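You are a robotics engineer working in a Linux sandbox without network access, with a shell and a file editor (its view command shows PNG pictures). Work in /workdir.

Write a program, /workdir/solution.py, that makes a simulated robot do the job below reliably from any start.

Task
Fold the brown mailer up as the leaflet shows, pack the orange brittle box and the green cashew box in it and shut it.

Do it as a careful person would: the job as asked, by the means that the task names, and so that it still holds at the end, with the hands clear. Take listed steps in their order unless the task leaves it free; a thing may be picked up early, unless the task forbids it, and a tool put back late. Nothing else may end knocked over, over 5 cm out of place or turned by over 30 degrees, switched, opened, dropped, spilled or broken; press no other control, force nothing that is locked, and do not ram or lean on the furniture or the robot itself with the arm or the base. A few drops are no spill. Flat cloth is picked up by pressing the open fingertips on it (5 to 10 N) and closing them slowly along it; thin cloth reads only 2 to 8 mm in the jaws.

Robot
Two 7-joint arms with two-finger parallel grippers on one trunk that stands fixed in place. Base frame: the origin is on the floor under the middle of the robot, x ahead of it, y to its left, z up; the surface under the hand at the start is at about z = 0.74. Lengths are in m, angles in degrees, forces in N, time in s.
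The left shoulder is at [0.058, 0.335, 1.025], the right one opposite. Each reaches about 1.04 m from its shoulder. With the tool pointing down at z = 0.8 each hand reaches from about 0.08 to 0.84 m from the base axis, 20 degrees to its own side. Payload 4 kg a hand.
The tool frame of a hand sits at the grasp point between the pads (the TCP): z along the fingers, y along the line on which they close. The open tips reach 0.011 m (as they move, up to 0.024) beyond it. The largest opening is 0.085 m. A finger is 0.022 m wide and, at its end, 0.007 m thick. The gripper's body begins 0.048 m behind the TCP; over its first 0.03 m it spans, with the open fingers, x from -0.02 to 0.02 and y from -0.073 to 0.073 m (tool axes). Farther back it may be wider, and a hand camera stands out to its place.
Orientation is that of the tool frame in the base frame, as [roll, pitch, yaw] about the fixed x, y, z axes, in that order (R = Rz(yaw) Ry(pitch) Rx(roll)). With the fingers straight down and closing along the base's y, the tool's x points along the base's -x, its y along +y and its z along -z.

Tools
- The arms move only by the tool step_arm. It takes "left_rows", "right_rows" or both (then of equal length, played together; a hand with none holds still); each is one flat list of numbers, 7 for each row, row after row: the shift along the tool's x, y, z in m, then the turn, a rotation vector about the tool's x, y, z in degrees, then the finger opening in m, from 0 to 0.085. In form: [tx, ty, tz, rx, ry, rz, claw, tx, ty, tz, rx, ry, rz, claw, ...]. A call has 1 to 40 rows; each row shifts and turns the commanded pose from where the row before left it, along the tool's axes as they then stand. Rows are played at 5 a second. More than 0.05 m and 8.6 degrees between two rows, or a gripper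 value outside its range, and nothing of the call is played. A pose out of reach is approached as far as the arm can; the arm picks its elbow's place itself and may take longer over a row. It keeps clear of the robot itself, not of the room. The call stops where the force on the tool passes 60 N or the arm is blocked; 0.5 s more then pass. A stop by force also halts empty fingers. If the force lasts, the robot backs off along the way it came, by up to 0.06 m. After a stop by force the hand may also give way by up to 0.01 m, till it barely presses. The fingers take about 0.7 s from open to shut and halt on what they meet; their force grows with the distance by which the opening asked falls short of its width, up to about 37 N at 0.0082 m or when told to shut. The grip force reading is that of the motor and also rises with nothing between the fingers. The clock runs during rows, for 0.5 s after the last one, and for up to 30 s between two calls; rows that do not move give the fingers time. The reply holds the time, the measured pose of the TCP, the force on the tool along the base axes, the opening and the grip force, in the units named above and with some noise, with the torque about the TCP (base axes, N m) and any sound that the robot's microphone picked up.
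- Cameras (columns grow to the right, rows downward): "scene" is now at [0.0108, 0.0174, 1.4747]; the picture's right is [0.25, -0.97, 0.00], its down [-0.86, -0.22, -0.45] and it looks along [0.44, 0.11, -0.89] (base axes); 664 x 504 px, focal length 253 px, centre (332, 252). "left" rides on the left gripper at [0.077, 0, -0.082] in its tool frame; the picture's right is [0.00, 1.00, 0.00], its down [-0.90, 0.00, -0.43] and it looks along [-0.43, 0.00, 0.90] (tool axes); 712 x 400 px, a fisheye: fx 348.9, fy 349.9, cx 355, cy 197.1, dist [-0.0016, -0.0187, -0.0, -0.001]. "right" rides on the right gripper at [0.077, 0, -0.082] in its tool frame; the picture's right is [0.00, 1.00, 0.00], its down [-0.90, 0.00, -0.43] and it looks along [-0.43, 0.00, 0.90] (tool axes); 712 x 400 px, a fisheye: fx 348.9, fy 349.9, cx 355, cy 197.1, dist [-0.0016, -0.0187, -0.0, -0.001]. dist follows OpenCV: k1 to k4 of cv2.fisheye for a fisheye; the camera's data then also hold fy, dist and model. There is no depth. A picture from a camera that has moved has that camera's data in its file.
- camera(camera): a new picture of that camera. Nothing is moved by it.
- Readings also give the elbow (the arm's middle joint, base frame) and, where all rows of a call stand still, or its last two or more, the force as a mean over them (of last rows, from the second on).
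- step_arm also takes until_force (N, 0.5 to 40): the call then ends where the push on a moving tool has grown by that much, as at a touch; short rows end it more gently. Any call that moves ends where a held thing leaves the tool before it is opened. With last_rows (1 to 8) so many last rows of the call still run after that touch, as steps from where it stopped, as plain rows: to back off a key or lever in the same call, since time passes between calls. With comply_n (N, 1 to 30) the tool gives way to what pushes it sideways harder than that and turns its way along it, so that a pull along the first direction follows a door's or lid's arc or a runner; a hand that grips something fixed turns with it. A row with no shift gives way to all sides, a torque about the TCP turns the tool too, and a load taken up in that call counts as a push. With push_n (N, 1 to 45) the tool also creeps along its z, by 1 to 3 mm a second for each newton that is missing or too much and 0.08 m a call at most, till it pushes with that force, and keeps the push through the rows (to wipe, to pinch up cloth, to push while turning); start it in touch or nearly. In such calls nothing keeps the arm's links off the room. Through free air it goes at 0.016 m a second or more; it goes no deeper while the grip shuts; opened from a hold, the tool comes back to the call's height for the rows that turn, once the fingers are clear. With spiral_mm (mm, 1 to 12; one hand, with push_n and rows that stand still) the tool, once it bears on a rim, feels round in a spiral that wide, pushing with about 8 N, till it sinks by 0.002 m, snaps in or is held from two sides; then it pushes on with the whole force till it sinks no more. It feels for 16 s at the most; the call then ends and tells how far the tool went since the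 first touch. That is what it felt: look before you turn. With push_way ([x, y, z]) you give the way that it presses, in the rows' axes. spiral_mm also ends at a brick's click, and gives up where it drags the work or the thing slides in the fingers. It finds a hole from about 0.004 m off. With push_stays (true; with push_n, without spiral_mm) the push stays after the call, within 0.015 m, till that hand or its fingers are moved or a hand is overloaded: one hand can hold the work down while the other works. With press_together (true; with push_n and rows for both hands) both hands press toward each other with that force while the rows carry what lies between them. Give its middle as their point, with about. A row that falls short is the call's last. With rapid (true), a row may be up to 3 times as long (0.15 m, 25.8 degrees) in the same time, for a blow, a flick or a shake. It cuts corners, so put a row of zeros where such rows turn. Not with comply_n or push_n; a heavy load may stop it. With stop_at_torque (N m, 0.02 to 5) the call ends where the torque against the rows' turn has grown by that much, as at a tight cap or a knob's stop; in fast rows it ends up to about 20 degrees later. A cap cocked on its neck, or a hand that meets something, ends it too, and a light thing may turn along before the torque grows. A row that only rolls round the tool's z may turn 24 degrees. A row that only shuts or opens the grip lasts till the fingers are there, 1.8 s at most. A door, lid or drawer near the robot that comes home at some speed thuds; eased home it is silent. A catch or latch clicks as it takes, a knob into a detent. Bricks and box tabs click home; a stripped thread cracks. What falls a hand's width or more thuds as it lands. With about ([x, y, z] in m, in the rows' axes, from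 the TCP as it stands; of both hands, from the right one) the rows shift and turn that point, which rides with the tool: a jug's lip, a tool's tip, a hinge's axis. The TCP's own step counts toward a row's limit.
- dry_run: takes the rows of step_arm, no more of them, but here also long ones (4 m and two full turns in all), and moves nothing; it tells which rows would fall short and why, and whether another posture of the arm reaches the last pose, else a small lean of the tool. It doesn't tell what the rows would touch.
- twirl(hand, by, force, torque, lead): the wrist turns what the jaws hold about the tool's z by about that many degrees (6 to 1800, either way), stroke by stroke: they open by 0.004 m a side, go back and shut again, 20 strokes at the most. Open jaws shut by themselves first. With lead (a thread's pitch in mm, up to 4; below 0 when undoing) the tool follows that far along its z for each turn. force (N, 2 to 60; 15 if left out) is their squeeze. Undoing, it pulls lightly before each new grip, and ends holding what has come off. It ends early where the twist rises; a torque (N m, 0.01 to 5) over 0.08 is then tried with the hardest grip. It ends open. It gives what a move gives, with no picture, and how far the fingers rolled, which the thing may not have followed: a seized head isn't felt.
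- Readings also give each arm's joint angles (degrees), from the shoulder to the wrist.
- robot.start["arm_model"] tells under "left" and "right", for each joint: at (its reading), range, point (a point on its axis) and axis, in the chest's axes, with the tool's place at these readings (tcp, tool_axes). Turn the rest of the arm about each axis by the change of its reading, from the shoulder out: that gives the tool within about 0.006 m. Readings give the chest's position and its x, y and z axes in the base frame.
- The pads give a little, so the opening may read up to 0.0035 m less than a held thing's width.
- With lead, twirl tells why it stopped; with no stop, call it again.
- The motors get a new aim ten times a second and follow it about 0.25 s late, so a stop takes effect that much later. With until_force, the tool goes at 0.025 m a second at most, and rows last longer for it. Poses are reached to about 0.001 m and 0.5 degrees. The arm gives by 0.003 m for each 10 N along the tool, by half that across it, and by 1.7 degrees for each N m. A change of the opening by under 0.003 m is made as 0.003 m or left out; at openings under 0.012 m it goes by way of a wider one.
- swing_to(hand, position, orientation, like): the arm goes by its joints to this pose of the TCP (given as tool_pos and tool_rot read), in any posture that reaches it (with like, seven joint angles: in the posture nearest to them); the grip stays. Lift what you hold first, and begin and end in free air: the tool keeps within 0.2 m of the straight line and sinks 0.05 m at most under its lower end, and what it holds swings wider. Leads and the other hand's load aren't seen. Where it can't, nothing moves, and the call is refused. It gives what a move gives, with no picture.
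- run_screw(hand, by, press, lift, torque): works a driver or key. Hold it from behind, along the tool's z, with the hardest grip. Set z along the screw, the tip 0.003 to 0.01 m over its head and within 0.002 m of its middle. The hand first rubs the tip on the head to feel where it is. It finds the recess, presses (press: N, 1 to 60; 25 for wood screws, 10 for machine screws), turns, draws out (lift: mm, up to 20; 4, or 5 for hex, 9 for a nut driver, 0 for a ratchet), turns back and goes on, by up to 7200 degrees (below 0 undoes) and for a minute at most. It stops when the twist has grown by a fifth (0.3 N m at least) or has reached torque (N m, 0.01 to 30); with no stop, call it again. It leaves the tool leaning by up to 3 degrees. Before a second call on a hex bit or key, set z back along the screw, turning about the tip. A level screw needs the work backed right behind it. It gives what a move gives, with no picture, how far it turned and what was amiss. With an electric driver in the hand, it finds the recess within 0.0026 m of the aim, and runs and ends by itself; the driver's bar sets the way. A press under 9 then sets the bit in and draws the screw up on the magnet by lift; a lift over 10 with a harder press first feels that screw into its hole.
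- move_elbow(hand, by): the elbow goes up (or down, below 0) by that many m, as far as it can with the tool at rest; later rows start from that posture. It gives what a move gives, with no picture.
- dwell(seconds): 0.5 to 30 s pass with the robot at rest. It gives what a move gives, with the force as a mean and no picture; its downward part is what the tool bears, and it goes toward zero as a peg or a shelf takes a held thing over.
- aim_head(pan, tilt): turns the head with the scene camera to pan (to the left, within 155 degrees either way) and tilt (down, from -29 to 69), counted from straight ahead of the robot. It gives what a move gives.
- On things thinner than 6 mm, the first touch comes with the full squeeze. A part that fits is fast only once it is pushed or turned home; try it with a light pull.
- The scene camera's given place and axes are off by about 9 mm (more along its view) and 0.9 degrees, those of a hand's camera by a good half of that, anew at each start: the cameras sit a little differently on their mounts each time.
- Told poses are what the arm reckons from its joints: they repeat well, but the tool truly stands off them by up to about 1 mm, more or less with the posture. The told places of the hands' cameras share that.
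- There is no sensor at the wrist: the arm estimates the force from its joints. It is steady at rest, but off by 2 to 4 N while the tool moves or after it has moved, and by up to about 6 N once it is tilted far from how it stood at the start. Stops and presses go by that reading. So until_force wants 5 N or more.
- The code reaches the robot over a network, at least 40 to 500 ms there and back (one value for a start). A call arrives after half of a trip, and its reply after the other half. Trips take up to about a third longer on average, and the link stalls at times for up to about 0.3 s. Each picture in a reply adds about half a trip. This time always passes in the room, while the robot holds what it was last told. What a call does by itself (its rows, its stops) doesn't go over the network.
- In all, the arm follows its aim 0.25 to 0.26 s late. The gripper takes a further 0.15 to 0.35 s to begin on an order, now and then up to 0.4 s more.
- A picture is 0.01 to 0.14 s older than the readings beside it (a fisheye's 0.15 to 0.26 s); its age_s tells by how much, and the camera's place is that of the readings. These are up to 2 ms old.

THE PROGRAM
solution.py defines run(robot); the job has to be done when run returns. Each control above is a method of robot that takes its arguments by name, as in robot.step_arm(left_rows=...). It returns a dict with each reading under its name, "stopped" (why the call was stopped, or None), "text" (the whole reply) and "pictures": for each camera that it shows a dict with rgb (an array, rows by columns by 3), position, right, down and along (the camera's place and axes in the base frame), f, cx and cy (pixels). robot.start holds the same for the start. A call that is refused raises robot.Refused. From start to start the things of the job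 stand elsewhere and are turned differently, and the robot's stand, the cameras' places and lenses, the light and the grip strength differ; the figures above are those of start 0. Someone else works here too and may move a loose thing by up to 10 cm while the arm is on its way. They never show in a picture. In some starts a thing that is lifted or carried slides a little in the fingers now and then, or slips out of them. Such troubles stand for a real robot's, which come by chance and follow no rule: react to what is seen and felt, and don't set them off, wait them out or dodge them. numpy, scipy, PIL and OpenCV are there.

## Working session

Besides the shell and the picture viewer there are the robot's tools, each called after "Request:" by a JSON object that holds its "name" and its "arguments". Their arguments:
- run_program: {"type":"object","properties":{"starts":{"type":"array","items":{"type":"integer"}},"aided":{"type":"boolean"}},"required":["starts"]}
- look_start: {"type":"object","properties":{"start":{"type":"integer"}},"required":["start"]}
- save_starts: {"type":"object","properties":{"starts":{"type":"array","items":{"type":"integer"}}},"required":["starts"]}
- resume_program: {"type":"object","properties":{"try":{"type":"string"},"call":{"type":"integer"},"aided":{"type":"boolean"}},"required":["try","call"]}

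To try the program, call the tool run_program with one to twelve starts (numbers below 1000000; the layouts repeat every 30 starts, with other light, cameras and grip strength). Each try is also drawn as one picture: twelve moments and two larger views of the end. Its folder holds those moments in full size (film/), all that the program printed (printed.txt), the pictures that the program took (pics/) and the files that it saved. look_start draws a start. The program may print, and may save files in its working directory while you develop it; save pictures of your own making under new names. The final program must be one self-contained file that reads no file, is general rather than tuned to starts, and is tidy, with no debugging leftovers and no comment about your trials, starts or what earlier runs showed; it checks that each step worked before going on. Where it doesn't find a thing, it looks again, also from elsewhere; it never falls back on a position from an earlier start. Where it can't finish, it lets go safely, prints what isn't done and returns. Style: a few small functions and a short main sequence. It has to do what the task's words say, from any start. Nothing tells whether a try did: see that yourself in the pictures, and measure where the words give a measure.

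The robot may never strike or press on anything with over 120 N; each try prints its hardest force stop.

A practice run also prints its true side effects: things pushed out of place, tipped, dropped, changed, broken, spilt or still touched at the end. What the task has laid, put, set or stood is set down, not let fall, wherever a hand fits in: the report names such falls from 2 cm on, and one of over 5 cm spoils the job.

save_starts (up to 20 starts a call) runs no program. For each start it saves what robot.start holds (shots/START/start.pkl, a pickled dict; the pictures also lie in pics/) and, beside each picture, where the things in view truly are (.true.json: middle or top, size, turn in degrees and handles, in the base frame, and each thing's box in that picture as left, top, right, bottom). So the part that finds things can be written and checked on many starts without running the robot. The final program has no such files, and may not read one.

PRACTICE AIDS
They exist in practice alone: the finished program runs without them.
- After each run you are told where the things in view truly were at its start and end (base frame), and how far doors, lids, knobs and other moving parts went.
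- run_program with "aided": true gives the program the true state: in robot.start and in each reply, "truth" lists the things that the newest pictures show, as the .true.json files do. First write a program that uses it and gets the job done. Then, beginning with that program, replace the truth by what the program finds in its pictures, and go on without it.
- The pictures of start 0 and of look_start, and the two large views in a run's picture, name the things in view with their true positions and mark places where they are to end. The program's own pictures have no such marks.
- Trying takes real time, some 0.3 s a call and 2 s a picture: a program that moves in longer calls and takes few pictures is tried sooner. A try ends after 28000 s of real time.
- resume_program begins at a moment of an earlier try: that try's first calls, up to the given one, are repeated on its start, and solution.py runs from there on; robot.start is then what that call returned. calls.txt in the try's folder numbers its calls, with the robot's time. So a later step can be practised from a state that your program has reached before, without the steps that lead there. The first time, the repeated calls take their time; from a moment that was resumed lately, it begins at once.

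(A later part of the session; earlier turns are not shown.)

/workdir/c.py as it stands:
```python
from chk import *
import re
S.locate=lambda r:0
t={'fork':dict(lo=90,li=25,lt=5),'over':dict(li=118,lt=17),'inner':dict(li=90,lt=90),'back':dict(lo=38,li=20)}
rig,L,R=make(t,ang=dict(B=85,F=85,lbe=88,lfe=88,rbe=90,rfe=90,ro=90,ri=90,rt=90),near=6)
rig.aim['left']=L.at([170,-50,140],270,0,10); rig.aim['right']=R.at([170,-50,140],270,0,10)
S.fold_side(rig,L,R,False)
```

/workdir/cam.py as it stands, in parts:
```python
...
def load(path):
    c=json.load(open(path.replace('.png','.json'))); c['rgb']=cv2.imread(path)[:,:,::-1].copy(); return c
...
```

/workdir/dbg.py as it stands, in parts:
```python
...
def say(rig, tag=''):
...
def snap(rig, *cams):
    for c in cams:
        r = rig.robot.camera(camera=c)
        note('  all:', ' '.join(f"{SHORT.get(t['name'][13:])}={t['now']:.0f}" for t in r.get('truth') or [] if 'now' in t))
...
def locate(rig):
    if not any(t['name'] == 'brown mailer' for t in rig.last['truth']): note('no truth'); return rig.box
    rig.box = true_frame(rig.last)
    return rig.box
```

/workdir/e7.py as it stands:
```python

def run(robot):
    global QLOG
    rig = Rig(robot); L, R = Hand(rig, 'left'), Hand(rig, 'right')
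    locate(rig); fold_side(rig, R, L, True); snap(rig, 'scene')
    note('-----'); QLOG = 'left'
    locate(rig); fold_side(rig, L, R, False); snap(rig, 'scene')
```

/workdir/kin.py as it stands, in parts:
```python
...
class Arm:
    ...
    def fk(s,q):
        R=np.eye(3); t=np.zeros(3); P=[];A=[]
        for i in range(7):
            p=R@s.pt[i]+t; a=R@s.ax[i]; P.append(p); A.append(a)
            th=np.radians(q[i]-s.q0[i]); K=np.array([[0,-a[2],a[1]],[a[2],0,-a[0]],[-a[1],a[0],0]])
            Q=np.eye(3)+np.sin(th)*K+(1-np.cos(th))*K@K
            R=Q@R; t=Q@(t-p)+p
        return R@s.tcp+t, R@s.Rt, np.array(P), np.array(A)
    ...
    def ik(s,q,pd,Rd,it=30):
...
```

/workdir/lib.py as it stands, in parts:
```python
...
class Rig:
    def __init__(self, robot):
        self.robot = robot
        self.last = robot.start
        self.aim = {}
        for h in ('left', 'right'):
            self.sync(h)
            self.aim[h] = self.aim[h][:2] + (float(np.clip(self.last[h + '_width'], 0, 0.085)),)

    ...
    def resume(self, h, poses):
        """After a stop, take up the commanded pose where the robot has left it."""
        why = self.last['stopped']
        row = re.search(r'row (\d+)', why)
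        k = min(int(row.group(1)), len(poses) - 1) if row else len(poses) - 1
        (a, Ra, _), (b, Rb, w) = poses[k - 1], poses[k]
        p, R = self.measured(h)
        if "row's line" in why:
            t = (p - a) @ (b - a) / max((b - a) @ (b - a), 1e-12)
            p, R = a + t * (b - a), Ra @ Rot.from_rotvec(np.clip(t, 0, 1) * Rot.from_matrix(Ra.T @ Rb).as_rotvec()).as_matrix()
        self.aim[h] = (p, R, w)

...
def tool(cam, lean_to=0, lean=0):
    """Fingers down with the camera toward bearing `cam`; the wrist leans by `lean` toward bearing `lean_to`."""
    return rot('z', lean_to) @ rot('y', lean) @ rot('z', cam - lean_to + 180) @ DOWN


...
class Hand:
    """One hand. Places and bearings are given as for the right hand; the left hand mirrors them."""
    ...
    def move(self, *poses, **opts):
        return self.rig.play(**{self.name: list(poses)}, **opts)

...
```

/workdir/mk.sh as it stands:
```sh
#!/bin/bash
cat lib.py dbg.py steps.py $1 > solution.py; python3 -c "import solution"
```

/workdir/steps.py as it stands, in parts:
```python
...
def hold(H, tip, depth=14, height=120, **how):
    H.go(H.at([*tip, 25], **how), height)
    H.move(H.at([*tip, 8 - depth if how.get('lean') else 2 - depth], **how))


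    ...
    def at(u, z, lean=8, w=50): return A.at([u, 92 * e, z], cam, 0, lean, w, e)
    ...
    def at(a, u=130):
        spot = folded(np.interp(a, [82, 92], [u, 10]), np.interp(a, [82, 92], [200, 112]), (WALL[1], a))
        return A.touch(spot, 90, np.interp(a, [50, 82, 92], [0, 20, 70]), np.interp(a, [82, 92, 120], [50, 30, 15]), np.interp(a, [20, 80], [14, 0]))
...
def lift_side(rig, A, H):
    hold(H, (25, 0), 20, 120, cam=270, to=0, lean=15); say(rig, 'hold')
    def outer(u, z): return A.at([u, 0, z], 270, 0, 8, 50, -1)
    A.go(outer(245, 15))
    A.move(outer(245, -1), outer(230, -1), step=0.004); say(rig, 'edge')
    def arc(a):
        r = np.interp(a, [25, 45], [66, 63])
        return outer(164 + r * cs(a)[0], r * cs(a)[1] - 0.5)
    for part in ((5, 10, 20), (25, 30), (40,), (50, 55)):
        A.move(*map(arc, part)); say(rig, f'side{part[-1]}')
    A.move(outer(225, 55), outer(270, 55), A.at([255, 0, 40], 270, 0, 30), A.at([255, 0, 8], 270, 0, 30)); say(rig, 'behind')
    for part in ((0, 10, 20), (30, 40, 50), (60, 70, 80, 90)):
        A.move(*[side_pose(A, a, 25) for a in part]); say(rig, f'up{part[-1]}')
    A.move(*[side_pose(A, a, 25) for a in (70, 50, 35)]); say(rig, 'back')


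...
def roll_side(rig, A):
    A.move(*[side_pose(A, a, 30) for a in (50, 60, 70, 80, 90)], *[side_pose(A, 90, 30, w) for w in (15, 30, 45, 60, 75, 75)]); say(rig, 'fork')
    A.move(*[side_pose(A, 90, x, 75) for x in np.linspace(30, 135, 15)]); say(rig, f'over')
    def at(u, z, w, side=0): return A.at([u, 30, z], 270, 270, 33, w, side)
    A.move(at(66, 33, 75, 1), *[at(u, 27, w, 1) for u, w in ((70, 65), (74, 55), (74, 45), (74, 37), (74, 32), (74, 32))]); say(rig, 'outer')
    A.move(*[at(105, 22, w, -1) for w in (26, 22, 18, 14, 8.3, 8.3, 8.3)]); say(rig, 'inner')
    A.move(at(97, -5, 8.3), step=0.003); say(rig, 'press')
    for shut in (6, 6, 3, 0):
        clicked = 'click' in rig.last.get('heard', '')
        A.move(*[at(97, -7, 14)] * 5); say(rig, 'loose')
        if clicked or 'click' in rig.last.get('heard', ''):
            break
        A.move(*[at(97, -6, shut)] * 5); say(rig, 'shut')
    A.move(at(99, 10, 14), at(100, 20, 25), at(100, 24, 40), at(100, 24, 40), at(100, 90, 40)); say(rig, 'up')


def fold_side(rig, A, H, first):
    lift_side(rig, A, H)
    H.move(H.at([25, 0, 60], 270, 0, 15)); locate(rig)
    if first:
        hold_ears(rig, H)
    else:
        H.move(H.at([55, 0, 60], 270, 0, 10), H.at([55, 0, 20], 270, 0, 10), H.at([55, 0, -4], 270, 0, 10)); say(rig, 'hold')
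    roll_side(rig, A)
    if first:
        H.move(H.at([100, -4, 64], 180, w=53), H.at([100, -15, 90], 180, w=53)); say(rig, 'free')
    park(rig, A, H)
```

```bash
cd /workdir && python3 - <<'E'
s=open('steps.py').read()
s=s.replace("""    hold(H, (25, 0), 20, 120, cam=270, to=0, lean=15); say(rig, 'hold')
    def outer""","""    hold(H, (18, 0), 18, 120, cam=270, to=0, lean=3); say(rig, 'hold')
    def outer""")
s=s.replace("H.move(H.at([25, 0, 60], 270, 0, 15)); locate(rig)","H.move(H.at([18, 0, 80], 270, 0, 3)); locate(rig)")
s=s.replace("""        H.move(H.at([55, 0, 60], 270, 0, 10), H.at([55, 0, 20], 270, 0, 10), H.at([55, 0, -4], 270, 0, 10)); say(rig, 'hold')
""","""        H.move(H.at([100, 0, 85], w=35), H.at([100, 0, 45], w=35), *[H.at([100, 0, 45], w=6)] * 3, H.at([100, 0, 41], w=6)); say(rig, 'hold')
""")
s=s.replace("""say(rig, 'free')
""","""say(rig, 'free')
    else:
        H.move(*[H.at([100, 0, 45], w=35)] * 3, H.at([100, 0, 85], w=35)); say(rig, 'free')
""")
open('steps.py','w').write(s)
E
./mk.sh e7.py && python3 c.py
```

```text
hold  L: R: base/padN 2.9 base/folN 5.9 table/padN 5.6 | hands 110 (L link, R cam)
edge  L: lt/padN 4.3 li/padP -0.7 li/folP 1.8 table/padP -2.0 table/folP 1.0 R: base/padN 2.9 base/folN 5.9 table/padN 5.6 | hands 110 (L link, R link)
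side20  L: R: base/padN 2.9 base/folN 5.9 table/padN 5.6 | hands 108 (L link, R link)
side30  L: R: base/padN 2.9 base/folN 5.9 table/padN 5.6 | hands 104 (L link, R link)
side40  L: R: base/padN 2.9 base/folN 5.9 table/padN 5.6 | hands 97 (L link, R link)
side55  L: R: base/padN 2.9 base/folN 5.9 table/padN 5.6 | hands 86 (L link, R link)
behind  L: table/padP 4.5 R: base/padN 2.9 base/folN 5.9 table/padN 5.6 | hands 203 (L link, R link)
up20  L: R: base/padN 2.9 base/folN 5.9 table/padN 5.6 | hands 162 (L link, R link)
up50  L: R: base/padN 2.9 base/folN 5.9 table/padN 5.6 | hands 118 (L folN, R link)
up90  L: R: base/padN 2.9 base/folN 5.9 table/padN 5.6 | hands 12 (L link, R wrist)
back  L: li/padN 0.6 li/folN -0.5 R: base/padN 2.9 base/folN 5.9 table/padN 5.6 | hands 142 (L folN, R link)
hold  L: li/padN 0.6 li/folN -0.5 R: rbe/padP 1.6 rfe/padP 1.6 ro/padN -1.0 ro/folN 5.3 rt/padP -0.6 ri/padP -0.8 ri/folP 5.0 | hands 215 (L link, R link)
fork  L: li/padN 0.0 li/folN -1.3 R: rbe/padP 1.6 rfe/padP 1.6 ro/padN -1.0 ro/folN 5.3 rt/padP -0.6 ri/padP -0.8 ri/folP 5.0 | hands 96 (L link, R link)
over  L: li/padN -1.2 li/folN 5.9 R: rbe/padP 1.6 rfe/padP 1.6 ro/padN -1.0 ro/folN 5.3 rt/padP -0.6 ri/padP -0.8 ri/folP 5.0 | hands 69 (L link, R link)
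outer  L: lbe/padP 2.6 lfe/link 4.0 lo/padP 1.3 lo/link 0.7 lt/padP 1.4 lt/link 0.3 li/padN -1.3 li/folN -1.3 R: rbe/padP 1.6 rfe/padP 1.6 ro/padN -1.0 ro/folN 5.3 rt/padP -0.6 ri/padP -0.8 ri/folP 5.0 | hands 60 (L link, R link)
inner  L: lbe/padP 1.4 lbe/folP 4.3 lfe/padP 5.9 lfe/link 3.1 lo/padP 0.2 lo/folP 1.8 lt/padN 3.5 lt/folN 1.1 li/padN -0.9 li/link -0.2 R: rbe/padP 1.6 rfe/padP 1.6 ro/padN -1.0 ro/folN 5.3 rt/padP -0.6 ri/padP -0.8 ri/folP 5.0 | hands 75 (L link, R link)
press  L: base/padP -1.3 base/folN -1.3 lbe/padP -1.3 lbe/folP -0.8 lfe/padP 3.3 lfe/link -0.8 lo/padP -1.3 lo/link -1.3 lt/body -0.5 li/padN 2.0 li/body -0.8 table/padN -11.0 table/folP -7.4 R: rbe/padP 1.6 rfe/padP 1.6 ro/padN -1.0 ro/folN 5.3 rt/padP -0.6 ri/padP -0.8 ri/folP 5.0 | hands 83 (L link, R link)
loose  L: base/padN -1.3 base/folN -1.3 lbe/padP 0.6 lbe/link 1.8 lfe/padP 3.2 lfe/body -0.3 lo/padP -0.6 lo/body -1.0 lt/body -0.7 li/padN 5.0 li/body -0.8 table/padP -13.0 table/folN -9.4 R: rbe/padP 1.6 rfe/padP 1.6 ro/padN -1.0 ro/folN 5.3 rt/padP -0.6 ri/padP -0.8 ri/folP 5.0 | hands 83 (L link, R link)
shut  L: base/padP -1.3 base/folN -1.3 lbe/padP -1.3 lbe/link -1.3 lfe/padP 3.2 lfe/link -1.3 lo/padP -1.1 lo/link -1.3 lt/body -1.0 li/padN 1.0 li/body -0.8 table/padN -12.0 table/folP -8.4 R: rbe/padP 1.6 rfe/padP 1.6 ro/padN -1.0 ro/folN 5.3 rt/padP -0.6 ri/padP -0.8 ri/folP 5.0 | hands 84 (L link, R link)
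loose  L: base/padN -1.3 base/folN -1.3 lbe/padP 0.6 lbe/link 1.8 lfe/padP 3.2 lfe/body -0.3 lo/padP -0.6 lo/body -1.0 lt/body -0.7 li/padN 5.0 li/body -0.8 table/padP -13.0 table/folN -9.4 R: rbe/padP 1.6 rfe/padP 1.6 ro/padN -1.0 ro/folN 5.3 rt/padP -0.6 ri/padP -0.8 ri/folP 5.0 | hands 83 (L link, R link)
shut  L: base/padP -1.3 base/folN -1.3 lbe/padP -1.3 lbe/link -1.3 lfe/padP 3.2 lfe/link -1.3 lo/padP -1.1 lo/link -1.3 lt/body -1.0 li/padN 1.0 li/body -0.8 table/padN -12.0 table/folP -8.4 R: rbe/padP 1.6 rfe/padP 1.6 ro/padN -1.0 ro/folN 5.3 rt/padP -0.6 ri/padP -0.8 ri/folP 5.0 | hands 84 (L link, R link)
loose  L: base/padN -1.3 base/folN -1.3 lbe/padP 0.6 lbe/link 1.8 lfe/padP 3.2 lfe/body -0.3 lo/padP -0.6 lo/body -1.0 lt/body -0.7 li/padN 5.0 li/body -0.8 table/padP -13.0 table/folN -9.4 R: rbe/padP 1.6 rfe/padP 1.6 ro/padN -1.0 ro/folN 5.3 rt/padP -0.6 ri/padP -0.8 ri/folP 5.0 | hands 83 (L link, R link)
shut  L: base/padP -1.3 base/folN -1.3 lbe/padP -1.3 lbe/folP -1.3 lfe/padP 3.2 lfe/link -1.3 lo/padP -1.1 lo/link -1.3 lt/body -1.1 li/padN -0.5 li/body -0.8 table/padN -12.0 table/folP -8.4 R: rbe/padP 1.6 rfe/padP 1.6 ro/padN -1.0 ro/folN 5.3 rt/padP -0.6 ri/padP -0.8 ri/folP 5.0 | hands 85 (L link, R link)
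loose  L: base/padN -1.3 base/folN -1.3 lbe/padP 0.6 lbe/link 1.8 lfe/padP 3.2 lfe/body -0.3 lo/padP -0.6 lo/body -1.0 lt/body -0.7 li/padN 5.0 li/body -0.8 table/padP -13.0 table/folN -9.4 R: rbe/padP 1.6 rfe/padP 1.6 ro/padN -1.0 ro/folN 5.3 rt/padP -0.6 ri/padP -0.8 ri/folP 5.0 | hands 83 (L link, R link)
shut  L: base/padP -1.3 base/folN -1.3 lbe/padP -1.3 lbe/folP -1.3 lfe/padP 3.2 lfe/link -1.3 lo/padP -0.9 lo/folP -1.3 lt/body -1.2 li/padP -0.7 li/body -0.8 table/padP -12.0 table/folN -8.4 R: rbe/padP 1.6 rfe/padP 1.6 ro/padN -1.0 ro/folN 5.3 rt/padP -0.6 ri/padP -0.8 ri/folP 5.0 | hands 86 (L link, R link)
up  L: R: rbe/padP 1.6 rfe/padP 1.6 ro/padN -1.0 ro/folN 5.3 rt/padP -0.6 ri/padP -0.8 ri/folP 5.0 | hands 75 (L link, R link)
free  L: R: | hands 63 (L link, R link)
parked  L: R: | hands 245 (L link, R link)
```

Request:
{"name": "resume_program", "arguments": {"try": "runs/031_start2", "call": 85, "aided": true}}

```text
start 2: the program ran to its end; ended at 340 s after 46 calls; force stops 0; side effects: order box is still touched; picture: runs/045_start2/film.png
truly, at the start (base frame, m): brown mailer middle [0.482, -0.13, 0.741], turned -85.0 degrees; orange brittle box middle [0.53, 0.176, 0.749], turned -7.0 degrees; brown mailer inside top [0.486, -0.13, 0.743], turned -85.0 degrees; green cashew box middle [0.421, 0.306, 0.75], turned -1.0 degrees; brown mailer right outer wall middle [0.494, -0.264, 0.741], turned to 0.0 degrees (shut 90.0, open 0.0); brown mailer right wall top middle [0.497, -0.299, 0.741], turned to 0.0 degrees (shut 90.0, open 0.0); brown mailer right front ear middle [0.402, -0.265, 0.741], turned to -0.0 degrees (shut 90.0, open 0.0); brown mailer right back ear middle [0.585, -0.248, 0.741], turned to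 0.0 degrees (shut 90.0, open 0.0); brown mailer right inner wall middle [0.5, -0.333, 0.741], turned to 0.0 degrees (shut 90.0, open 0.0); brown mailer front wall middle [0.389, -0.139, 0.741], turned to 0.0 degrees (shut 90.0, open 0.0); brown mailer back wall middle [0.574, -0.121, 0.741], turned to -0.0 degrees (shut 90.0, open 0.0); leaflet middle [0.728, 0.278, 0.873], turned -92.0 degrees; brown mailer right lid wing middle [0.677, -0.228, 0.741], turned to 0.0 degrees (shut 90.0, open 0.0); brown mailer left inner wall middle [0.463, 0.073, 0.741], turned to 0.0 degrees (shut 90.0, open 0.0); brown mailer lid middle [0.665, -0.113, 0.741], turned to -0.0 degrees (shut 90.0, open 0.0); brown mailer left wall top middle [0.466, 0.039, 0.741], turned to 0.0 degrees (shut 90.0, open 0.0)
truly, at the end (base frame, m): brown mailer middle [0.502, -0.221, 0.741], turned -87.0 degrees; orange brittle box middle [0.53, 0.176, 0.749], turned -7.0 degrees; brown mailer inside top [0.506, -0.221, 0.743], turned -87.0 degrees; green cashew box middle [0.421, 0.306, 0.75], turned -1.0 degrees; brown mailer back wall middle [0.564, -0.218, 0.773], turned to 89.6 degrees (shut 90.0, open 0.0); brown mailer front wall middle [0.441, -0.224, 0.773], turned to 90.9 degrees (shut 90.0, open 0.0); brown mailer left inner wall middle [0.492, -0.019, 0.753], turned to 19.2 degrees (shut 90.0, open 0.0); brown mailer right inner wall middle [0.507, -0.317, 0.773], turned to 86.2 degrees (shut 90.0, open 0.0); brown mailer right outer wall middle [0.507, -0.324, 0.773], turned to 89.6 degrees (shut 90.0, open 0.0); brown mailer right back ear middle [0.541, -0.319, 0.772], turned to 89.5 degrees (shut 90.0, open 0.0); brown mailer right front ear middle [0.474, -0.323, 0.771], turned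 to 89.6 degrees (shut 90.0, open 0.0); brown mailer right wall top middle [0.507, -0.321, 0.804], turned to 93.2 degrees (shut 90.0, open 0.0); brown mailer left wall top middle [0.493, -0.051, 0.742], turned to 1.9 degrees (shut 90.0, open 0.0); brown mailer lid middle [0.565, -0.218, 0.864], turned to -0.5 degrees (shut 90.0, open 0.0); brown mailer left back ear middle [0.531, -0.117, 0.772], turned to 84.1 degrees (shut 90.0, open 0.0); brown mailer left front ear middle [0.463, -0.12, 0.771], turned to 84.8 degrees (shut 90.0, open 0.0)
truly, parts that move: brown mailer right outer wall turns from 90 (shut) to 0 (open) degrees: 0 at the start, 0 to 90.5 on the way, 89.6 at the end; brown mailer right wall top turns from 90 (shut) to 0 (open) degrees: 0 at the start, 0 to 94.7 on the way, 93.2 at the end; brown mailer right front ear turns from 90 (shut) to 0 (open) degrees: -0 at the start, -0 to 90.1 on the way, 89.6 at the end; brown mailer right back ear turns from 90 (shut) to 0 (open) degrees: 0 at the start, 0 to 90.1 on the way, 89.5 at the end; brown mailer right inner wall turns from 90 (shut) to 0 (open) degrees: 0 at the start, 0 to 135.1 on the way, 86.2 at the end; brown mailer front wall turns from 90 (shut) to 0 (open) degrees: 0 at the start, 0 to 92.2 on the way, 90.9 at the end; brown mailer back wall turns from 90 (shut) to 0 (open) degrees: -0 at the start, -0 to 89.6 on the way, 89.6 at the end; brown mailer right lid wing turns from 90 (shut) to 0 (open) degrees: 0 at the start, 0 to 1.2 on the way, 1.1 at the end
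```

```bash
cd /workdir && ./lg 1 300
```

```text
[hold] L-16,1,3 f-4,-2,20 R170,-52,140 f-0,0,-0 | M2,-0,1 y0 B=71 F=75 lbe=87 lfe=90 rbe=88 rfe=89
[edge] L-16,1,3 f-4,-2,20 R210,1,4 w51 f7,-0,3 | M2,-0,1 y0
[side20] L-16,1,3 f-4,-2,20 R206,1,26 w51 f6,1,-0 | M2,-0,1 y0 ri=9 ro=2 rt=9
[side30] L-16,1,3 f-4,-2,20 R201,1,36 w51 f7,1,2 | M2,-0,1 y0 ri=15 ro=0 rt=15
[side40] L-16,1,3 f-4,-2,20 R194,0,46 w51 f8,1,4 | M2,-0,1 y0 ri=26
[side55] L-16,1,3 f-4,-2,20 R179,0,57 w51 f5,1,5 | M2,-0,1 y0 ri=47
[behind] L-16,1,3 f-4,-2,20 R255,-1,7 f-1,0,-2 | M2,-0,1 y0 ri=19 rt=3
[up20] L-16,2,3 f-4,-1,19 R208,-0,52 f-1,1,-1 | M1,-0,1 y0 ri=33 ro=15 rt=10
[up50] L-16,2,3 f-4,-1,19 R168,0,96 f-1,1,-0 | M1,-0,1 y0 ri=37 ro=39 rt=12
[up90] L-16,2,3 f-3,-1,19 R92,-0,113 f0,-0,0 | M1,1,1 y0 ro=79
[back] L-15,2,3 f-3,-1,19 R191,-0,75 f-1,0,-2 | M1,1,1 y0 ri=20 ro=38 rt=4
[above] L-100,-0,80 w85 f-0,1,1 R190,-0,75 f-1,0,-1 | M-1,0,1 y-0
[on ears] L-98,1,66 w87 f0,1,10 R190,-0,75 f-1,1,-1 | M-1,0,1 y-0 B=73 F=79
[ears73] L-99,0,59 w76 f1,1,6 R190,-0,75 f-1,1,-1 | M-1,0,1 y-0 B=82 F=89
[ears61] L-98,0,56 w63 f-1,1,8 R190,-0,75 f-1,1,-1 | M0,4,1 y-1 F=92 lfe=88
[ears53] L-99,0,53 w56 f-0,0,8 R190,-0,75 f-1,1,-1 | M1,5,1 y-1 F=89 lbe=84 lfe=85
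[fork] L-99,0,53 w56 f-1,1,8 R125,0,111 w75 f-1,0,-0 | M1,5,1 y-1 ri=29 ro=88 rt=8
[over] L-99,1,53 w56 f-1,1,7 R103,0,35 w76 f-2,1,1 | M1,5,1 y-1 ri=118 rt=17
[outer] L-99,1,53 w56 f-1,1,6 R92,30,27 w33 f4,0,-1 | M4,8,3 y-0 tilt1 B=84 lbe=82 lfe=81 rbe=90 ri=135 ro=90
[inner] L-99,1,53 w56 f1,1,6 R101,31,21 w11 f-1,2,0 | M2,8,1 y-0 lbe=84 lfe=84 ri=123 rt=54
   (again)
[press] L-99,-1,52 w56 f-1,1,7 R100,31,11 w9 f6,-6,35 | M1,8,1 y-0 B=89 ri=90 rt=91
[loose] L-99,-1,52 w56 f-1,1,7 R99,31,11 w14 f5,-7,38 | M1,8,1 y-0 ri=86 rt=94
[shut] L-99,-0,52 w56 f-1,1,7 R101,31,11 w10 f8,-5,37 | M1,8,1 y-0
[loose] L-99,-0,52 w56 f-2,1,7 R99,32,11 w14 f5,-5,37 | M1,8,1 y-0
[shut] L-99,-0,51 w56 f-2,1,7 R100,31,10 w10 f7,-6,36 | M1,8,1 y-0
[loose] L-99,0,51 w56 f-1,1,8 R99,32,11 w14 f6,-5,37 | M0,8,1 y-0
[shut] L-99,0,51 w56 f-1,1,8 R100,32,11 w9 f6,-3,35 | M0,8,1 y-0
[loose] L-99,0,51 w56 f-0,0,7 R99,31,11 w14 f5,-5,38 | M0,8,1 y-0 lfe=86
[shut] L-99,0,51 w56 f-0,0,7 R100,32,11 w9 f5,-5,38 | M0,8,1 y-0
[up] L-99,0,51 w56 f-1,-0,8 R101,30,91 w40 f-1,-0,-4 | M0,7,1 y-0
[free] L-99,-16,88 w53 f-1,2,0 R100,30,90 w40 f-1,-0,-3 | M0,7,1 y-0
[parked] L-170,-50,138 f1,1,2 R171,-51,138 f-1,1,-1 | M0,7,1 y-0
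  all: rt=93 rw=1 lw=0 lfe=85 rfe=90 ro=90 ri=86 lt=0 li=-0 lo=0 lbe=84 rbe=90
-----
[hold] L-170,-58,138 f-1,2,2 R19,1,3 f2,-5,28 q7,49,-63,88,44,61,100 e0.37,0.30,1.30 | M0,0,1 y-0 F=91
[edge] L-209,1,4 w51 f-9,1,9 R19,1,3 f2,-5,28 q7,62,-54,88,54,52,102 e0.43,0.29,1.23 | M0,0,1 y-0
[side20] L-206,1,23 w51 f-7,2,0 R19,1,3 f2,-5,28 q6,60,-55,88,53,54,102 e0.42,0.30,1.24 | M0,0,1 y-0 li=7 lo=2 lt=7
[side30] L-201,1,33 w51 f-9,0,2 R19,1,3 f2,-5,28 q7,60,-56,86,52,56,103 e0.42,0.29,1.24 | M0,0,1 y-0 li=14 lo=0 lt=14
[side40] L-194,0,43 w51 f-9,2,5 R19,1,3 f2,-5,28 q8,59,-56,85,51,57,103 e0.42,0.29,1.24 | M0,0,1 y-0 li=24 lt=16
[side55] L-179,0,56 w51 f-8,1,8 R19,1,3 f2,-5,28 q10,59,-56,82,50,59,104 e0.41,0.28,1.25 | M0,0,1 y-0 li=48 lt=12
[behind] L-251,-2,39 f-0,3,1 R18,2,3 f0,-2,6 STOP row 7 (left hand): the arm was blocked (upper arm on something outside); the commanded pose is now the measured one <the left upper arm leant on something, up to 29 N: > ELB0.44 q-16,61,-63,105,56,34,110 e0.41,0.44,1.23 | M0,0,1 y-0 li=19 lt=2
```

```bash
cd /workdir && tail -14 runs/045_start2/calls.txt | cut -c1-150; cat kin.py | head -60
```

```text
118 320.9 s step_arm
119 322.9 s step_arm
120 323.9 s step_arm
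121 327.1 s step_arm
122 327.2 s camera
123 329.4 s step_arm
124 330.4 s step_arm
125 332.2 s step_arm
126 334.4 s step_arm
127 335.5 s step_arm
128 336.6 s step_arm
129 337.4 s step_arm
130 338.3 s step_arm
131 340.3 s step_arm
import numpy as np, pickle
from scipy.spatial.transform import Rotation as Rot
class Arm:
    def __init__(s, start, h):
        m=start['arm_model'][h]; s.h=h
        s.q0=np.array(m['at']); s.lim=np.array(m['range']); c=np.array(start['chest position'])
        s.pt=np.array(m['point'])+c; s.ax=np.array(m['axis']); s.ax/=np.linalg.norm(s.ax,axis=1)[:,None]
        s.tcp=np.array(m['tcp'])+c; s.Rt=Rot.from_matrix(np.array(m['tool_axes']).T).as_matrix()
    def fk(s,q):
        R=np.eye(3); t=np.zeros(3); P=[];A=[]
        for i in range(7):
            p=R@s.pt[i]+t; a=R@s.ax[i]; P.append(p); A.append(a)
            th=np.radians(q[i]-s.q0[i]); K=np.array([[0,-a[2],a[1]],[a[2],0,-a[0]],[-a[1],a[0],0]])
            Q=np.eye(3)+np.sin(th)*K+(1-np.cos(th))*K@K
            R=Q@R; t=Q@(t-p)+p
        return R@s.tcp+t, R@s.Rt, np.array(P), np.array(A)
    def jac(s,q):
        p,R,P,A=s.fk(q)
        return p,R,P,np.vstack([np.cross(A,p-P).T,A.T])
    def ik(s,q,pd,Rd,it=30):
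        q=np.array(q,float)
        for _ in range(it):
            p,R,P,J=s.jac(q)
            e=np.r_[pd-p,Rot.from_matrix(Rd@R.T).as_rotvec()]
            if np.linalg.norm(e)<1e-5: break
            dq=J.T@np.linalg.solve(J@J.T+1e-4*np.eye(6),e)
            dq*=min(1,0.3/np.abs(dq).max())
            q=np.clip(q+np.degrees(dq),s.lim[:,0],s.lim[:,1])
        return q,np.linalg.norm(e)
if __name__=='__main__':
    for i in range(30):
        d=pickle.load(open(f'shots/{i}/start.pkl','rb'))
        print(i,d['left_joint angles'],np.round(d['left_elbow'],2),d['left_tool_rot'][2],'|',d['right_joint angles'],np.round(d['right_elbow'],2), d['chest position'][2])
```

```bash
cd /workdir && python3 - <<'E'
s=open('lib.py').read()
s=s.replace("""        self.aim = {}
        for h in""","""        self.aim = {}
        self.clicks = 0
        for h in""")
s=s.replace("""            why = self.last['stopped']
            if why:
                for h in self.aim:""","""            self.clicks += self.last.get('heard', '').count('click')
            why = self.last['stopped']
            if why:
                for h in self.aim:""")
open('lib.py','w').write(s)
s=open('steps.py').read()
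s=s.replace("""    A.move(at(97, -5, 8.3), step=0.003); say(rig, 'press')
    for shut in (6, 6, 3, 0):
        clicked = 'click' in rig.last.get('heard', '')
        A.move(*[at(97, -7, 14)] * 5); say(rig, 'loose')
        if clicked or 'click' in rig.last.get('heard', ''):
            break
""","""    rig.clicks = 0
    A.move(at(97, -5, 8.3), step=0.003); say(rig, 'press')
    for shut in (6, 6, 3, 0):
        A.move(*[at(97, -7, 14)] * 5); say(rig, f'loose {rig.clicks}')
        if rig.clicks:
            break
""")
open('steps.py','w').write(s)
E
cat > e7.py <<'E'

def run(robot):
    global QLOG
    rig = Rig(robot); L, R = Hand(rig, 'left'), Hand(rig, 'right')
    QLOG = 'left'
    locate(rig)
    rig.last = robot.move_elbow(hand='left', by=0.2); say(rig, 'elbow')
    fold_side(rig, L, R, False); snap(rig, 'scene')
E
./mk.sh e7.py
```

```text
(no output)
```

Request:
{"name": "resume_program", "arguments": {"try": "runs/045_start2", "call": 121, "aided": true}}

```text
start 2: the program ran to its end; ended at 375 s after 26 calls; force stops 0; side effects: none; picture: runs/046_start2/film.png
truly, at the start (base frame, m): brown mailer middle [0.482, -0.13, 0.741], turned -85.0 degrees; orange brittle box middle [0.53, 0.176, 0.749], turned -7.0 degrees; brown mailer inside top [0.486, -0.13, 0.743], turned -85.0 degrees; green cashew box middle [0.421, 0.306, 0.75], turned -1.0 degrees; brown mailer right outer wall middle [0.494, -0.264, 0.741], turned to 0.0 degrees (shut 90.0, open 0.0); brown mailer right wall top middle [0.497, -0.299, 0.741], turned to 0.0 degrees (shut 90.0, open 0.0); brown mailer right front ear middle [0.402, -0.265, 0.741], turned to -0.0 degrees (shut 90.0, open 0.0); brown mailer right back ear middle [0.585, -0.248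, 0.741], turned to 0.0 degrees (shut 90.0, open 0.0); brown mailer right inner wall middle [0.5, -0.333, 0.741], turned to 0.0 degrees (shut 90.0, open 0.0); brown mailer front wall middle [0.389, -0.139, 0.741], turned to 0.0 degrees (shut 90.0, open 0.0); brown mailer back wall middle [0.574, -0.121, 0.741], turned to -0.0 degrees (shut 90.0, open 0.0); leaflet middle [0.728, 0.278, 0.873], turned -92.0 degrees; brown mailer right lid wing middle [0.677, -0.228, 0.741], turned to 0.0 degrees (shut 90.0, open 0.0); brown mailer left inner wall middle [0.463, 0.073, 0.741], turned to 0.0 degrees (shut 90.0, open 0.0); brown mailer lid middle [0.665, -0.113, 0.741], turned to -0.0 degrees (shut 90.0, open 0.0); brown mailer left wall top middle [0.466, 0.039, 0.741], turned to 0.0 degrees (shut 90.0, open 0.0)
truly, at the end (base frame, m): brown mailer middle [0.507, -0.234, 0.741], turned -87.0 degrees; orange brittle box middle [0.53, 0.176, 0.749], turned -7.0 degrees; brown mailer inside top [0.511, -0.234, 0.743], turned -87.0 degrees; green cashew box middle [0.421, 0.306, 0.75], turned -1.0 degrees; brown mailer right lid wing middle [0.575, -0.346, 0.865], turned to 1.1 degrees (shut 90.0, open 0.0); brown mailer left wall top middle [0.503, -0.134, 0.804], turned to 93.2 degrees (shut 90.0, open 0.0); brown mailer right wall top middle [0.512, -0.334, 0.804], turned to 91.9 degrees (shut 90.0, open 0.0); brown mailer left lid wing middle [0.565, -0.116, 0.865], turned to 0.0 degrees (shut 90.0, open 0.0); brown mailer left front ear middle [0.469, -0.135, 0.772], turned to 89.5 degrees (shut 90.0, open 0.0); brown mailer right front ear middle [0.478, -0.335, 0.772], turned to 89.5 degrees (shut 90.0, open 0.0); brown mailer left outer wall middle [0.502, -0.131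, 0.773], turned to 89.6 degrees (shut 90.0, open 0.0); brown mailer right outer wall middle [0.512, -0.337, 0.773], turned to 89.6 degrees (shut 90.0, open 0.0); brown mailer left inner wall middle [0.503, -0.138, 0.773], turned to 86.1 degrees (shut 90.0, open 0.0); brown mailer right inner wall middle [0.511, -0.33, 0.773], turned to 87.4 degrees (shut 90.0, open 0.0); brown mailer right back ear middle [0.546, -0.332, 0.772], turned to 89.5 degrees (shut 90.0, open 0.0); brown mailer left back ear middle [0.537, -0.132, 0.772], turned to 89.5 degrees (shut 90.0, open 0.0)
truly, parts that move: brown mailer right outer wall turns from 90 (shut) to 0 (open) degrees: 0 at the start, 0 to 90.5 on the way, 89.6 at the end; brown mailer right wall top turns from 90 (shut) to 0 (open) degrees: 0 at the start, 0 to 94.7 on the way, 91.9 at the end; brown mailer right front ear turns from 90 (shut) to 0 (open) degrees: -0 at the start, -0 to 90.1 on the way, 89.5 at the end; brown mailer right back ear turns from 90 (shut) to 0 (open) degrees: 0 at the start, 0 to 90.1 on the way, 89.5 at the end; brown mailer right inner wall turns from 90 (shut) to 0 (open) degrees: 0 at the start, 0 to 135.1 on the way, 87.4 at the end; brown mailer front wall turns from 90 (shut) to 0 (open) degrees: 0 at the start, 0 to 92.2 on the way, 90.3 at the end; brown mailer back wall turns from 90 (shut) to 0 (open) degrees: -0 at the start, -0 to 89.6 on the way, 89.6 at the end; brown mailer right lid wing turns from 90 (shut) to 0 (open) degrees: 0 at the start, 0 to 1.2 on the way, 1.1 at the end
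```

```bash
cd /workdir && ./lg 1 300
```

```text
[elbow] L-170,-58,138 f1,2,2 R171,-57,138 f-1,1,-1 <left hand out of reach, approached as far as the arm can: row 1> q41,33,-0,90,-9,50,141 e0.24,0.18,1.38 | M0,0,1 y-0 lbe=84 lfe=85 rbe=90 rfe=90 ri=86 ro=90 rt=93
[hold] L-170,-58,138 f0,2,1 R19,1,3 f2,-6,26 q41,33,-0,90,-9,50,141 e0.24,0.18,1.38 | M0,0,1 y-0 B=90 F=91
[edge] L-209,-0,4 w51 f-6,2,6 R19,1,3 f2,-6,26 q35,48,0,90,-10,38,150 e0.32,0.15,1.31 | M0,0,1 y-0
[side20] L-206,-1,25 w51 f-6,1,0 R19,1,3 f2,-6,26 q35,46,0,89,-10,41,149 e0.31,0.16,1.31 | M0,0,1 y-0 li=6 lo=4 lt=6
[side30] L-202,-1,35 w51 f-6,1,0 R19,1,3 f2,-6,26 q36,46,1,88,-9,43,148 e0.31,0.16,1.32 | M0,0,1 y-0 li=12 lt=12
[side40] L-193,-1,45 w51 f-8,2,4 R19,1,3 f2,-6,26 q37,45,1,86,-9,44,147 e0.30,0.16,1.32 | M0,0,1 y-0 li=22 lo=-0 lt=18
[side55] L-179,-1,57 w51 f-5,-0,6 R19,1,3 f2,-6,26 q38,45,1,84,-9,47,145 e0.30,0.15,1.32 | M0,0,1 y-0 li=43
[behind] L-256,-1,9 f-0,3,2 R19,1,3 f2,-6,26 q-5,52,-33,107,-9,16,170 e0.39,0.36,1.29 | M0,0,1 y-0 li=17 lt=4
[up20] L-208,-1,53 f-0,2,1 R19,2,3 f3,-3,24 q-1,48,-37,103,1,22,154 e0.37,0.34,1.31 | M3,2,1 y-0 li=30 lo=14 lt=12
[up50] L-168,-1,97 f-2,1,2 R19,2,3 f2,-2,24 q17,42,-26,90,4,39,139 e0.33,0.25,1.34 | M3,2,1 y-0 li=39 lo=32 lt=16
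[up90] L-92,-1,114 f-1,2,3 R19,2,3 f2,-3,24 q40,54,-15,54,13,74,124 e0.32,0.12,1.28 | M3,2,1 y-0 lfe=89 li=37 lo=74
[back] L-192,-1,78 f-2,2,4 R19,2,3 f3,-2,24 q4,44,-34,99,0,27,149 e0.35,0.31,1.33 | M3,2,1 y-0 li=32 lo=24 lt=12
[hold] L-205,-3,77 f-0,1,1 R101,0,45 w10 f1,-1,8 q5,44,-34,99,0,27,149 e0.35,0.31,1.33 | M0,1,1 y-0 li=18 lo=29 lt=6
[fork] L-125,-1,114 w75 f0,1,2 R101,0,45 w10 f1,-0,8 q39,52,-14,60,12,70,125 e0.32,0.13,1.29 | M0,1,1 y-0 lbe=89 li=35 lo=80 lt=14
[over] L-104,-1,36 w75 f1,1,3 R101,1,45 w10 f1,-0,8 q41,59,-13,59,13,63,123 e0.34,0.10,1.24 | M0,1,1 y-0 li=49 lo=88 lt=87
[outer] L-90,29,27 w33 f1,2,1 R100,1,45 w10 f0,0,7 q67,55,14,82,33,34,91 e0.20,0.02,1.27 | M0,2,1 y-0 li=55 lt=98
[inner] L-100,30,25 w10 f3,2,6 R100,1,45 w10 f0,1,7 q67,54,15,84,34,31,90 e0.20,0.02,1.27 | M0,2,1 y-0 li=109 lo=90 lt=71
[press] L-100,30,12 w10 f-11,-5,31 R100,1,45 w10 f0,2,6 <heard: click, click> q67,56,15,83,34,32,89 e0.20,0.01,1.26 | M0,2,1 y-0 li=97 lt=84
[loose 2] L-98,29,10 w14 f-12,-6,31 R100,1,45 w10 f1,2,6 q66,55,14,84,34,30,89 e0.21,0.01,1.26 | M0,2,1 y-0 lfe=90 li=86 lt=94
[up] L-100,29,90 w40 f-1,2,0 R100,1,45 w10 f0,1,7 q65,48,13,82,32,39,96 e0.20,0.05,1.31 | M0,2,1 y-0
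[free] L-100,30,89 w40 f-1,2,0 R101,0,86 w35 f-1,0,-1 q66,48,13,82,32,39,96 e0.20,0.05,1.31 | M0,2,1 y-0
[parked] L-169,-51,140 f-0,1,2 R170,-50,140 f-1,1,-2 q31,36,-17,85,4,52,130 e0.28,0.21,1.36 | M0,2,1 y-0
  all: rw=1 lt=93 rt=92 lw=0 lfe=90 rfe=90 lo=90 ro=90 li=86 ri=87 rbe=90 lbe=90
```

```bash
cd /workdir; tail -3 runs/046_start2/calls.txt; ls runs/046_start2/pics runs/046_start2/film
```

```text
145 373.1 s step_arm
146 375.1 s step_arm
147 375.3 s camera
runs/046_start2/film:
00_234s.png
01_247s.png
02_261s.png
03_283s.png
04_300s.png
05_319s.png
06_319s.png
07_336s.png
08_354s.png
09_373s.png
10_375s.png
11_375s.png

runs/046_start2/pics:
184_scene.json
184_scene.png
```

```bash
cd /workdir && python3 -c "
import cv2,numpy as np
a=cv2.imread('runs/046_start2/pics/184_scene.png'); b=cv2.imread('runs/046_start2/film/11_375s.png'); print(a.shape,b.shape)
b=cv2.resize(b,(int(b.shape[1]*504/b.shape[0]),504)); cv2.imwrite('m.png',np.hstack([a,b]))"
```

```text
(504, 664, 3) (400, 640, 3)
```

View /workdir/m.png

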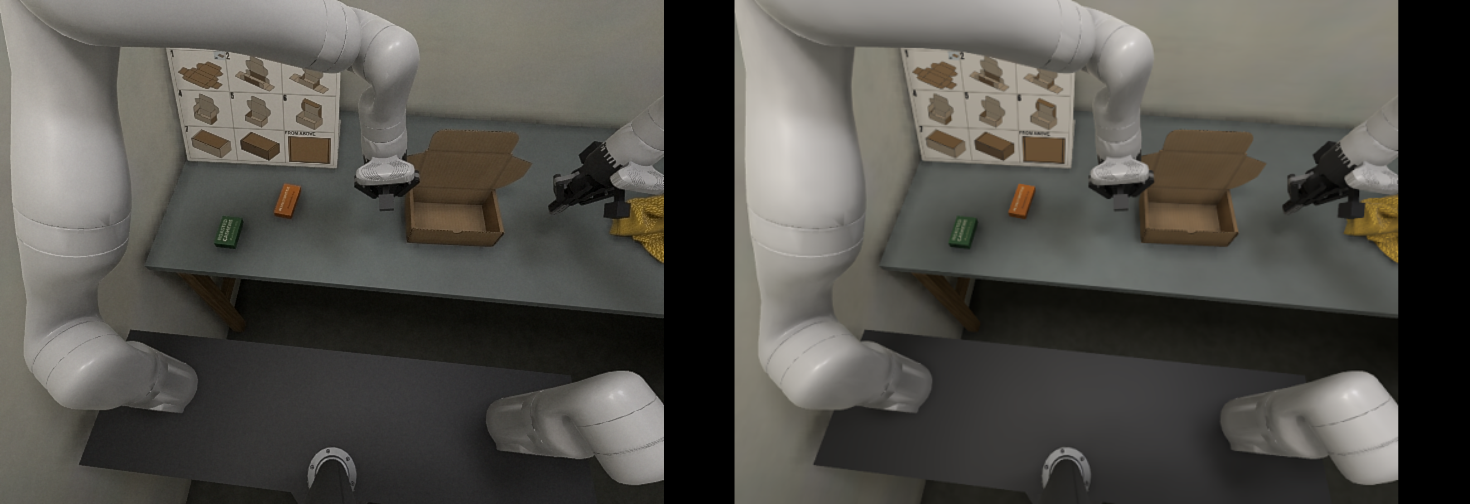

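```bash
cd /workdir
cat room.py | head -30; python3 - <<'E'
import json,glob,numpy as np
for i in range(30):
    T={}
    for f in sorted(glob.glob(f'shots/{i}/pics/*.true.json')):
        for t in json.load(open(f))['things']: T[t['name']]=t
    s=f'{i:2d}'
    for n in ('orange brittle box','green cashew box','leaflet','brown mailer'):
        t=T.get(n); s+=f" | {t['centre'][0]:.2f},{t['centre'][1]:.2f} {t['yaw']:4.0f}" if t else ' | none'
    print(s,[ (n,np.round(t['centre'],2).tolist()) for n,t in T.items() if not n.startswith(('brown','orange','green','leaflet'))])
print(T['leaflet'],T['orange brittle box'])
E
```

```text
import cv2,numpy as np,cam
ims=[]
for i in range(30):
    c=cam.load(f'shots/{i}/pics/000_scene.png')
    im=cam.plane(c,(0,0,0.74),(0,-1,0),(1,0,0),(-0.7,0.8),(0.1,1.05),0.005)[:,:,::-1].copy()
    for x in (0.3,0.8,0.9): cv2.line(im,(0,int((1.05-x)/0.005)),(300,int((1.05-x)/0.005)),(0,0,255),1)
    for y in (0.5,0,-0.5): cv2.line(im,(int((0.7-y)/0.005),0),(int((0.7-y)/0.005),190),(255,0,0),1)
    cv2.putText(im,str(i),(3,15),0,0.55,(0,255,255),2); ims.append(im[:190,:300])
cv2.imwrite('m.png',np.vstack([np.hstack(ims[r*6:r*6+6]) for r in range(5)]))
 0 | 0.38,0.30  -34 | 0.43,0.15  -27 | 0.67,0.26  -92 | 0.36,-0.15  -96 []
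 1 | 0.50,0.17 -169 | 0.46,0.25 -166 | 0.68,0.27  -90 | 0.35,-0.07  -89 []
 2 | 0.53,0.18   -7 | 0.42,0.31   -1 | 0.73,0.28  -92 | 0.48,-0.13  -85 []
 3 | 0.43,0.28   44 | 0.53,0.12   69 | 0.68,0.27  -90 | 0.41,-0.10  -94 []
 4 | 0.41,0.31   34 | 0.46,0.19  161 | 0.72,0.36  -92 | 0.48,-0.14  -68 []
 5 | 0.33,0.20   47 | 0.49,0.21   -6 | 0.68,0.27  -90 | 0.33,-0.13 -102 []
 6 | 0.33,0.25   53 | 0.50,0.22   85 | 0.68,0.27  -90 | 0.50,-0.12  114 []
 7 | 0.51,0.12  -47 | 0.44,0.29   10 | 0.68,0.27  -90 | 0.35,-0.10 -113 []
 8 | 0.39,0.43   37 | 0.45,0.29  138 | 0.71,0.36  -87 | 0.42,-0.01 -102 []
 9 | 0.43,0.18  -43 | 0.46,0.30 -138 | none | 0.47,-0.21  -63 []
10 | 0.32,0.17 -175 | 0.38,0.27  132 | 0.63,0.25 -100 | 0.36,-0.12  -82 []
11 | 0.41,0.20  135 | 0.53,0.27  -49 | none | 0.46,-0.07 -138 []
12 | 0.34,0.21  -31 | 0.48,0.23   43 | 0.65,0.26  -91 | 0.34,-0.10 -119 []
13 | 0.35,0.23  -19 | 0.47,0.25   66 | 0.66,0.27  -91 | 0.44,-0.10 -108 []
14 | 0.42,0.18    4 | 0.47,0.29   61 | 0.78,0.24  -91 | 0.47,-0.08 -123 []
15 | 0.36,0.13   -4 | 0.45,0.32  160 | 0.66,0.26  -85 | 0.46,-0.17  -81 []
16 | 0.35,0.35 -118 | 0.31,0.21    9 | 0.66,0.30  -92 | 0.34,-0.08  -84 []
17 | 0.31,0.24  150 | 0.50,0.15  -83 | 0.68,0.32  -90 | 0.34,-0.07  -98 []
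18 | 0.30,0.18  -73 | 0.42,0.27  121 | 0.65,0.28  -93 | 0.34,-0.06 -110 []
19 | 0.35,0.28   73 | 0.47,0.28  159 | 0.66,0.31  -90 | 0.38,-0.04 -113 []
20 | 0.61,0.26  172 | 0.47,0.33 -175 | none | 0.45,-0.07  -95 []
21 | 0.28,0.25   22 | 0.41,0.28 -168 | 0.63,0.30  -98 | 0.39,-0.12  -84 []
22 | 0.34,0.27   96 | 0.57,0.16 -101 | 0.73,0.27  -90 | 0.52,-0.16   18 []
23 | 0.42,0.13  -28 | 0.50,0.30 -126 | 0.68,0.27  -90 | 0.42,-0.14  162 []
24 | 0.50,0.39  -10 | 0.60,0.25   49 | 0.78,0.32  -90 | 0.53,-0.09 -112 []
25 | 0.38,0.36  136 | 0.51,0.39  -79 | 0.70,0.36  -92 | 0.46,-0.06  -84 []
26 | 0.40,0.23 -147 | 0.33,0.08   74 | 0.73,0.27  -90 | 0.50,-0.10  -97 []
27 | 0.30,0.21  -33 | 0.51,0.31 -116 | 0.67,0.28  -91 | 0.40,-0.06 -109 []
28 | 0.35,0.25  -84 | 0.45,0.20  153 | 0.68,0.28  -91 | 0.34,-0.13 -106 []
29 | 0.44,0.20 -168 | 0.56,0.26   78 | 0.78,0.27  -90 | 0.44,-0.08 -120 []
{'name': 'leaflet', 'centre': [0.784, 0.27, 0.873], 'size': [0.42, 0.193, 0.265], 'yaw': -90.0, 'tilt': 0, 'foot_top_z': [0.74, 1.005], 'box': [222, 75, 364, 197]} {'name': 'orange brittle box', 'centre': [0.44, 0.199, 0.749], 'size': [0.095, 0.045, 0.018], 'yaw': -168.0, 'tilt': 0, 'foot_top_z': [0.74, 0.758], 'box': [279, 238, 297, 271]}
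```

```bash
cd /workdir && python3 - <<'E'
import kin,pickle,numpy as np
from lib import *
d=pickle.load(open('shots/0/start.pkl','rb'))
A=kin.Arm(d,'left'); print(A.lim.tolist())
for x,y in ((0.3,0.2),(0.39,0.43),(0.6,0.26),(0.5,0.1),(0.5,-0.2)):
    q=np.array([0,30,0,90,0,60,90.])
    for b in (270,230,190,170):
        q,e=A.ik(q,np.array([x,y,0.77]),tool(b),100); print(x,y,b,q.round(),A.fk(q)[2][3].round(2),round(e,4))
E
```

```text
[[-175.0, 175.0], [-126.0, 126.0], [-175.0, 175.0], [2.0, 145.0], [-175.0, 175.0], [-117.0, 117.0], [-175.0, 175.0]]
0.3 0.2 270 [ 28.  30.  -0. 139.   1.  11.  61.] [0.25 0.24 1.39] 0.0
0.3 0.2 230 [ 23.  31.  -7. 138.  18.  12.  83.] [0.26 0.25 1.39] 0.0
0.3 0.2 190 [ 17.  32. -15. 138.  36.  14. 105.] [0.27 0.27 1.38] 0.0
0.3 0.2 170 [ 13.  32. -20. 138.  44.  15. 117.] [0.28 0.28 1.38] 0.0
0.39 0.43 270 [-17.  34.  -0. 126.   0.  20. 107.] [0.28 0.4  1.37] 0.0
0.39 0.43 230 [-24.  35. -10. 125.  15.  21. 132.] [0.27 0.43 1.37] 0.0
0.39 0.43 190 [-32.  36. -20. 125.  30.  23. 157.] [0.27 0.46 1.37] 0.0
0.39 0.43 170 [-35.  37. -25. 125.  37.  25. 171.] [0.26 0.48 1.36] 0.0
0.6 0.26 270 [ 7. 49. -0. 85.  0. 46. 83.] [0.38 0.3  1.3 ] 0.0
0.6 0.26 230 [  1.  50. -11.  85.  11.  46. 114.] [0.38 0.33 1.3 ] 0.0
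0.6 0.26 190 [ -4.  52. -21.  84.  22.  48. 146.] [0.39 0.36 1.29] 0.0
0.6 0.26 170 [ -7.  53. -26.  84.  27.  49. 162.] [0.39 0.38 1.28] 0.0
0.5 0.1 270 [27. 45. -1. 96.  1. 39. 62.] [0.33 0.2  1.32] 0.0
0.5 0.1 230 [ 20.  46. -11.  95.  13.  40.  92.] [0.34 0.23 1.32] 0.0
0.5 0.1 190 [ 14.  48. -22.  95.  24.  42. 122.] [0.36 0.26 1.31] 0.0
0.5 0.1 170 [ 11.  49. -27.  95.  30.  44. 138.] [0.37 0.28 1.3 ] 0.0
0.5 -0.2 270 [50. 68.  0. 40. -0. 71. 40.] [0.31 0.03 1.18] 0.0
0.5 -0.2 230 [48. 69. -7. 40.  7. 71. 77.] [0.33 0.04 1.18] 0.0
0.5 -0.2 190 [ 46.  69. -14.  40.  14.  72. 114.] [0.34 0.05 1.18] 0.0
0.5 -0.2 170 [ 45.  70. -17.  40.  17.  72. 133.] [0.34 0.05 1.17] 0.0
```

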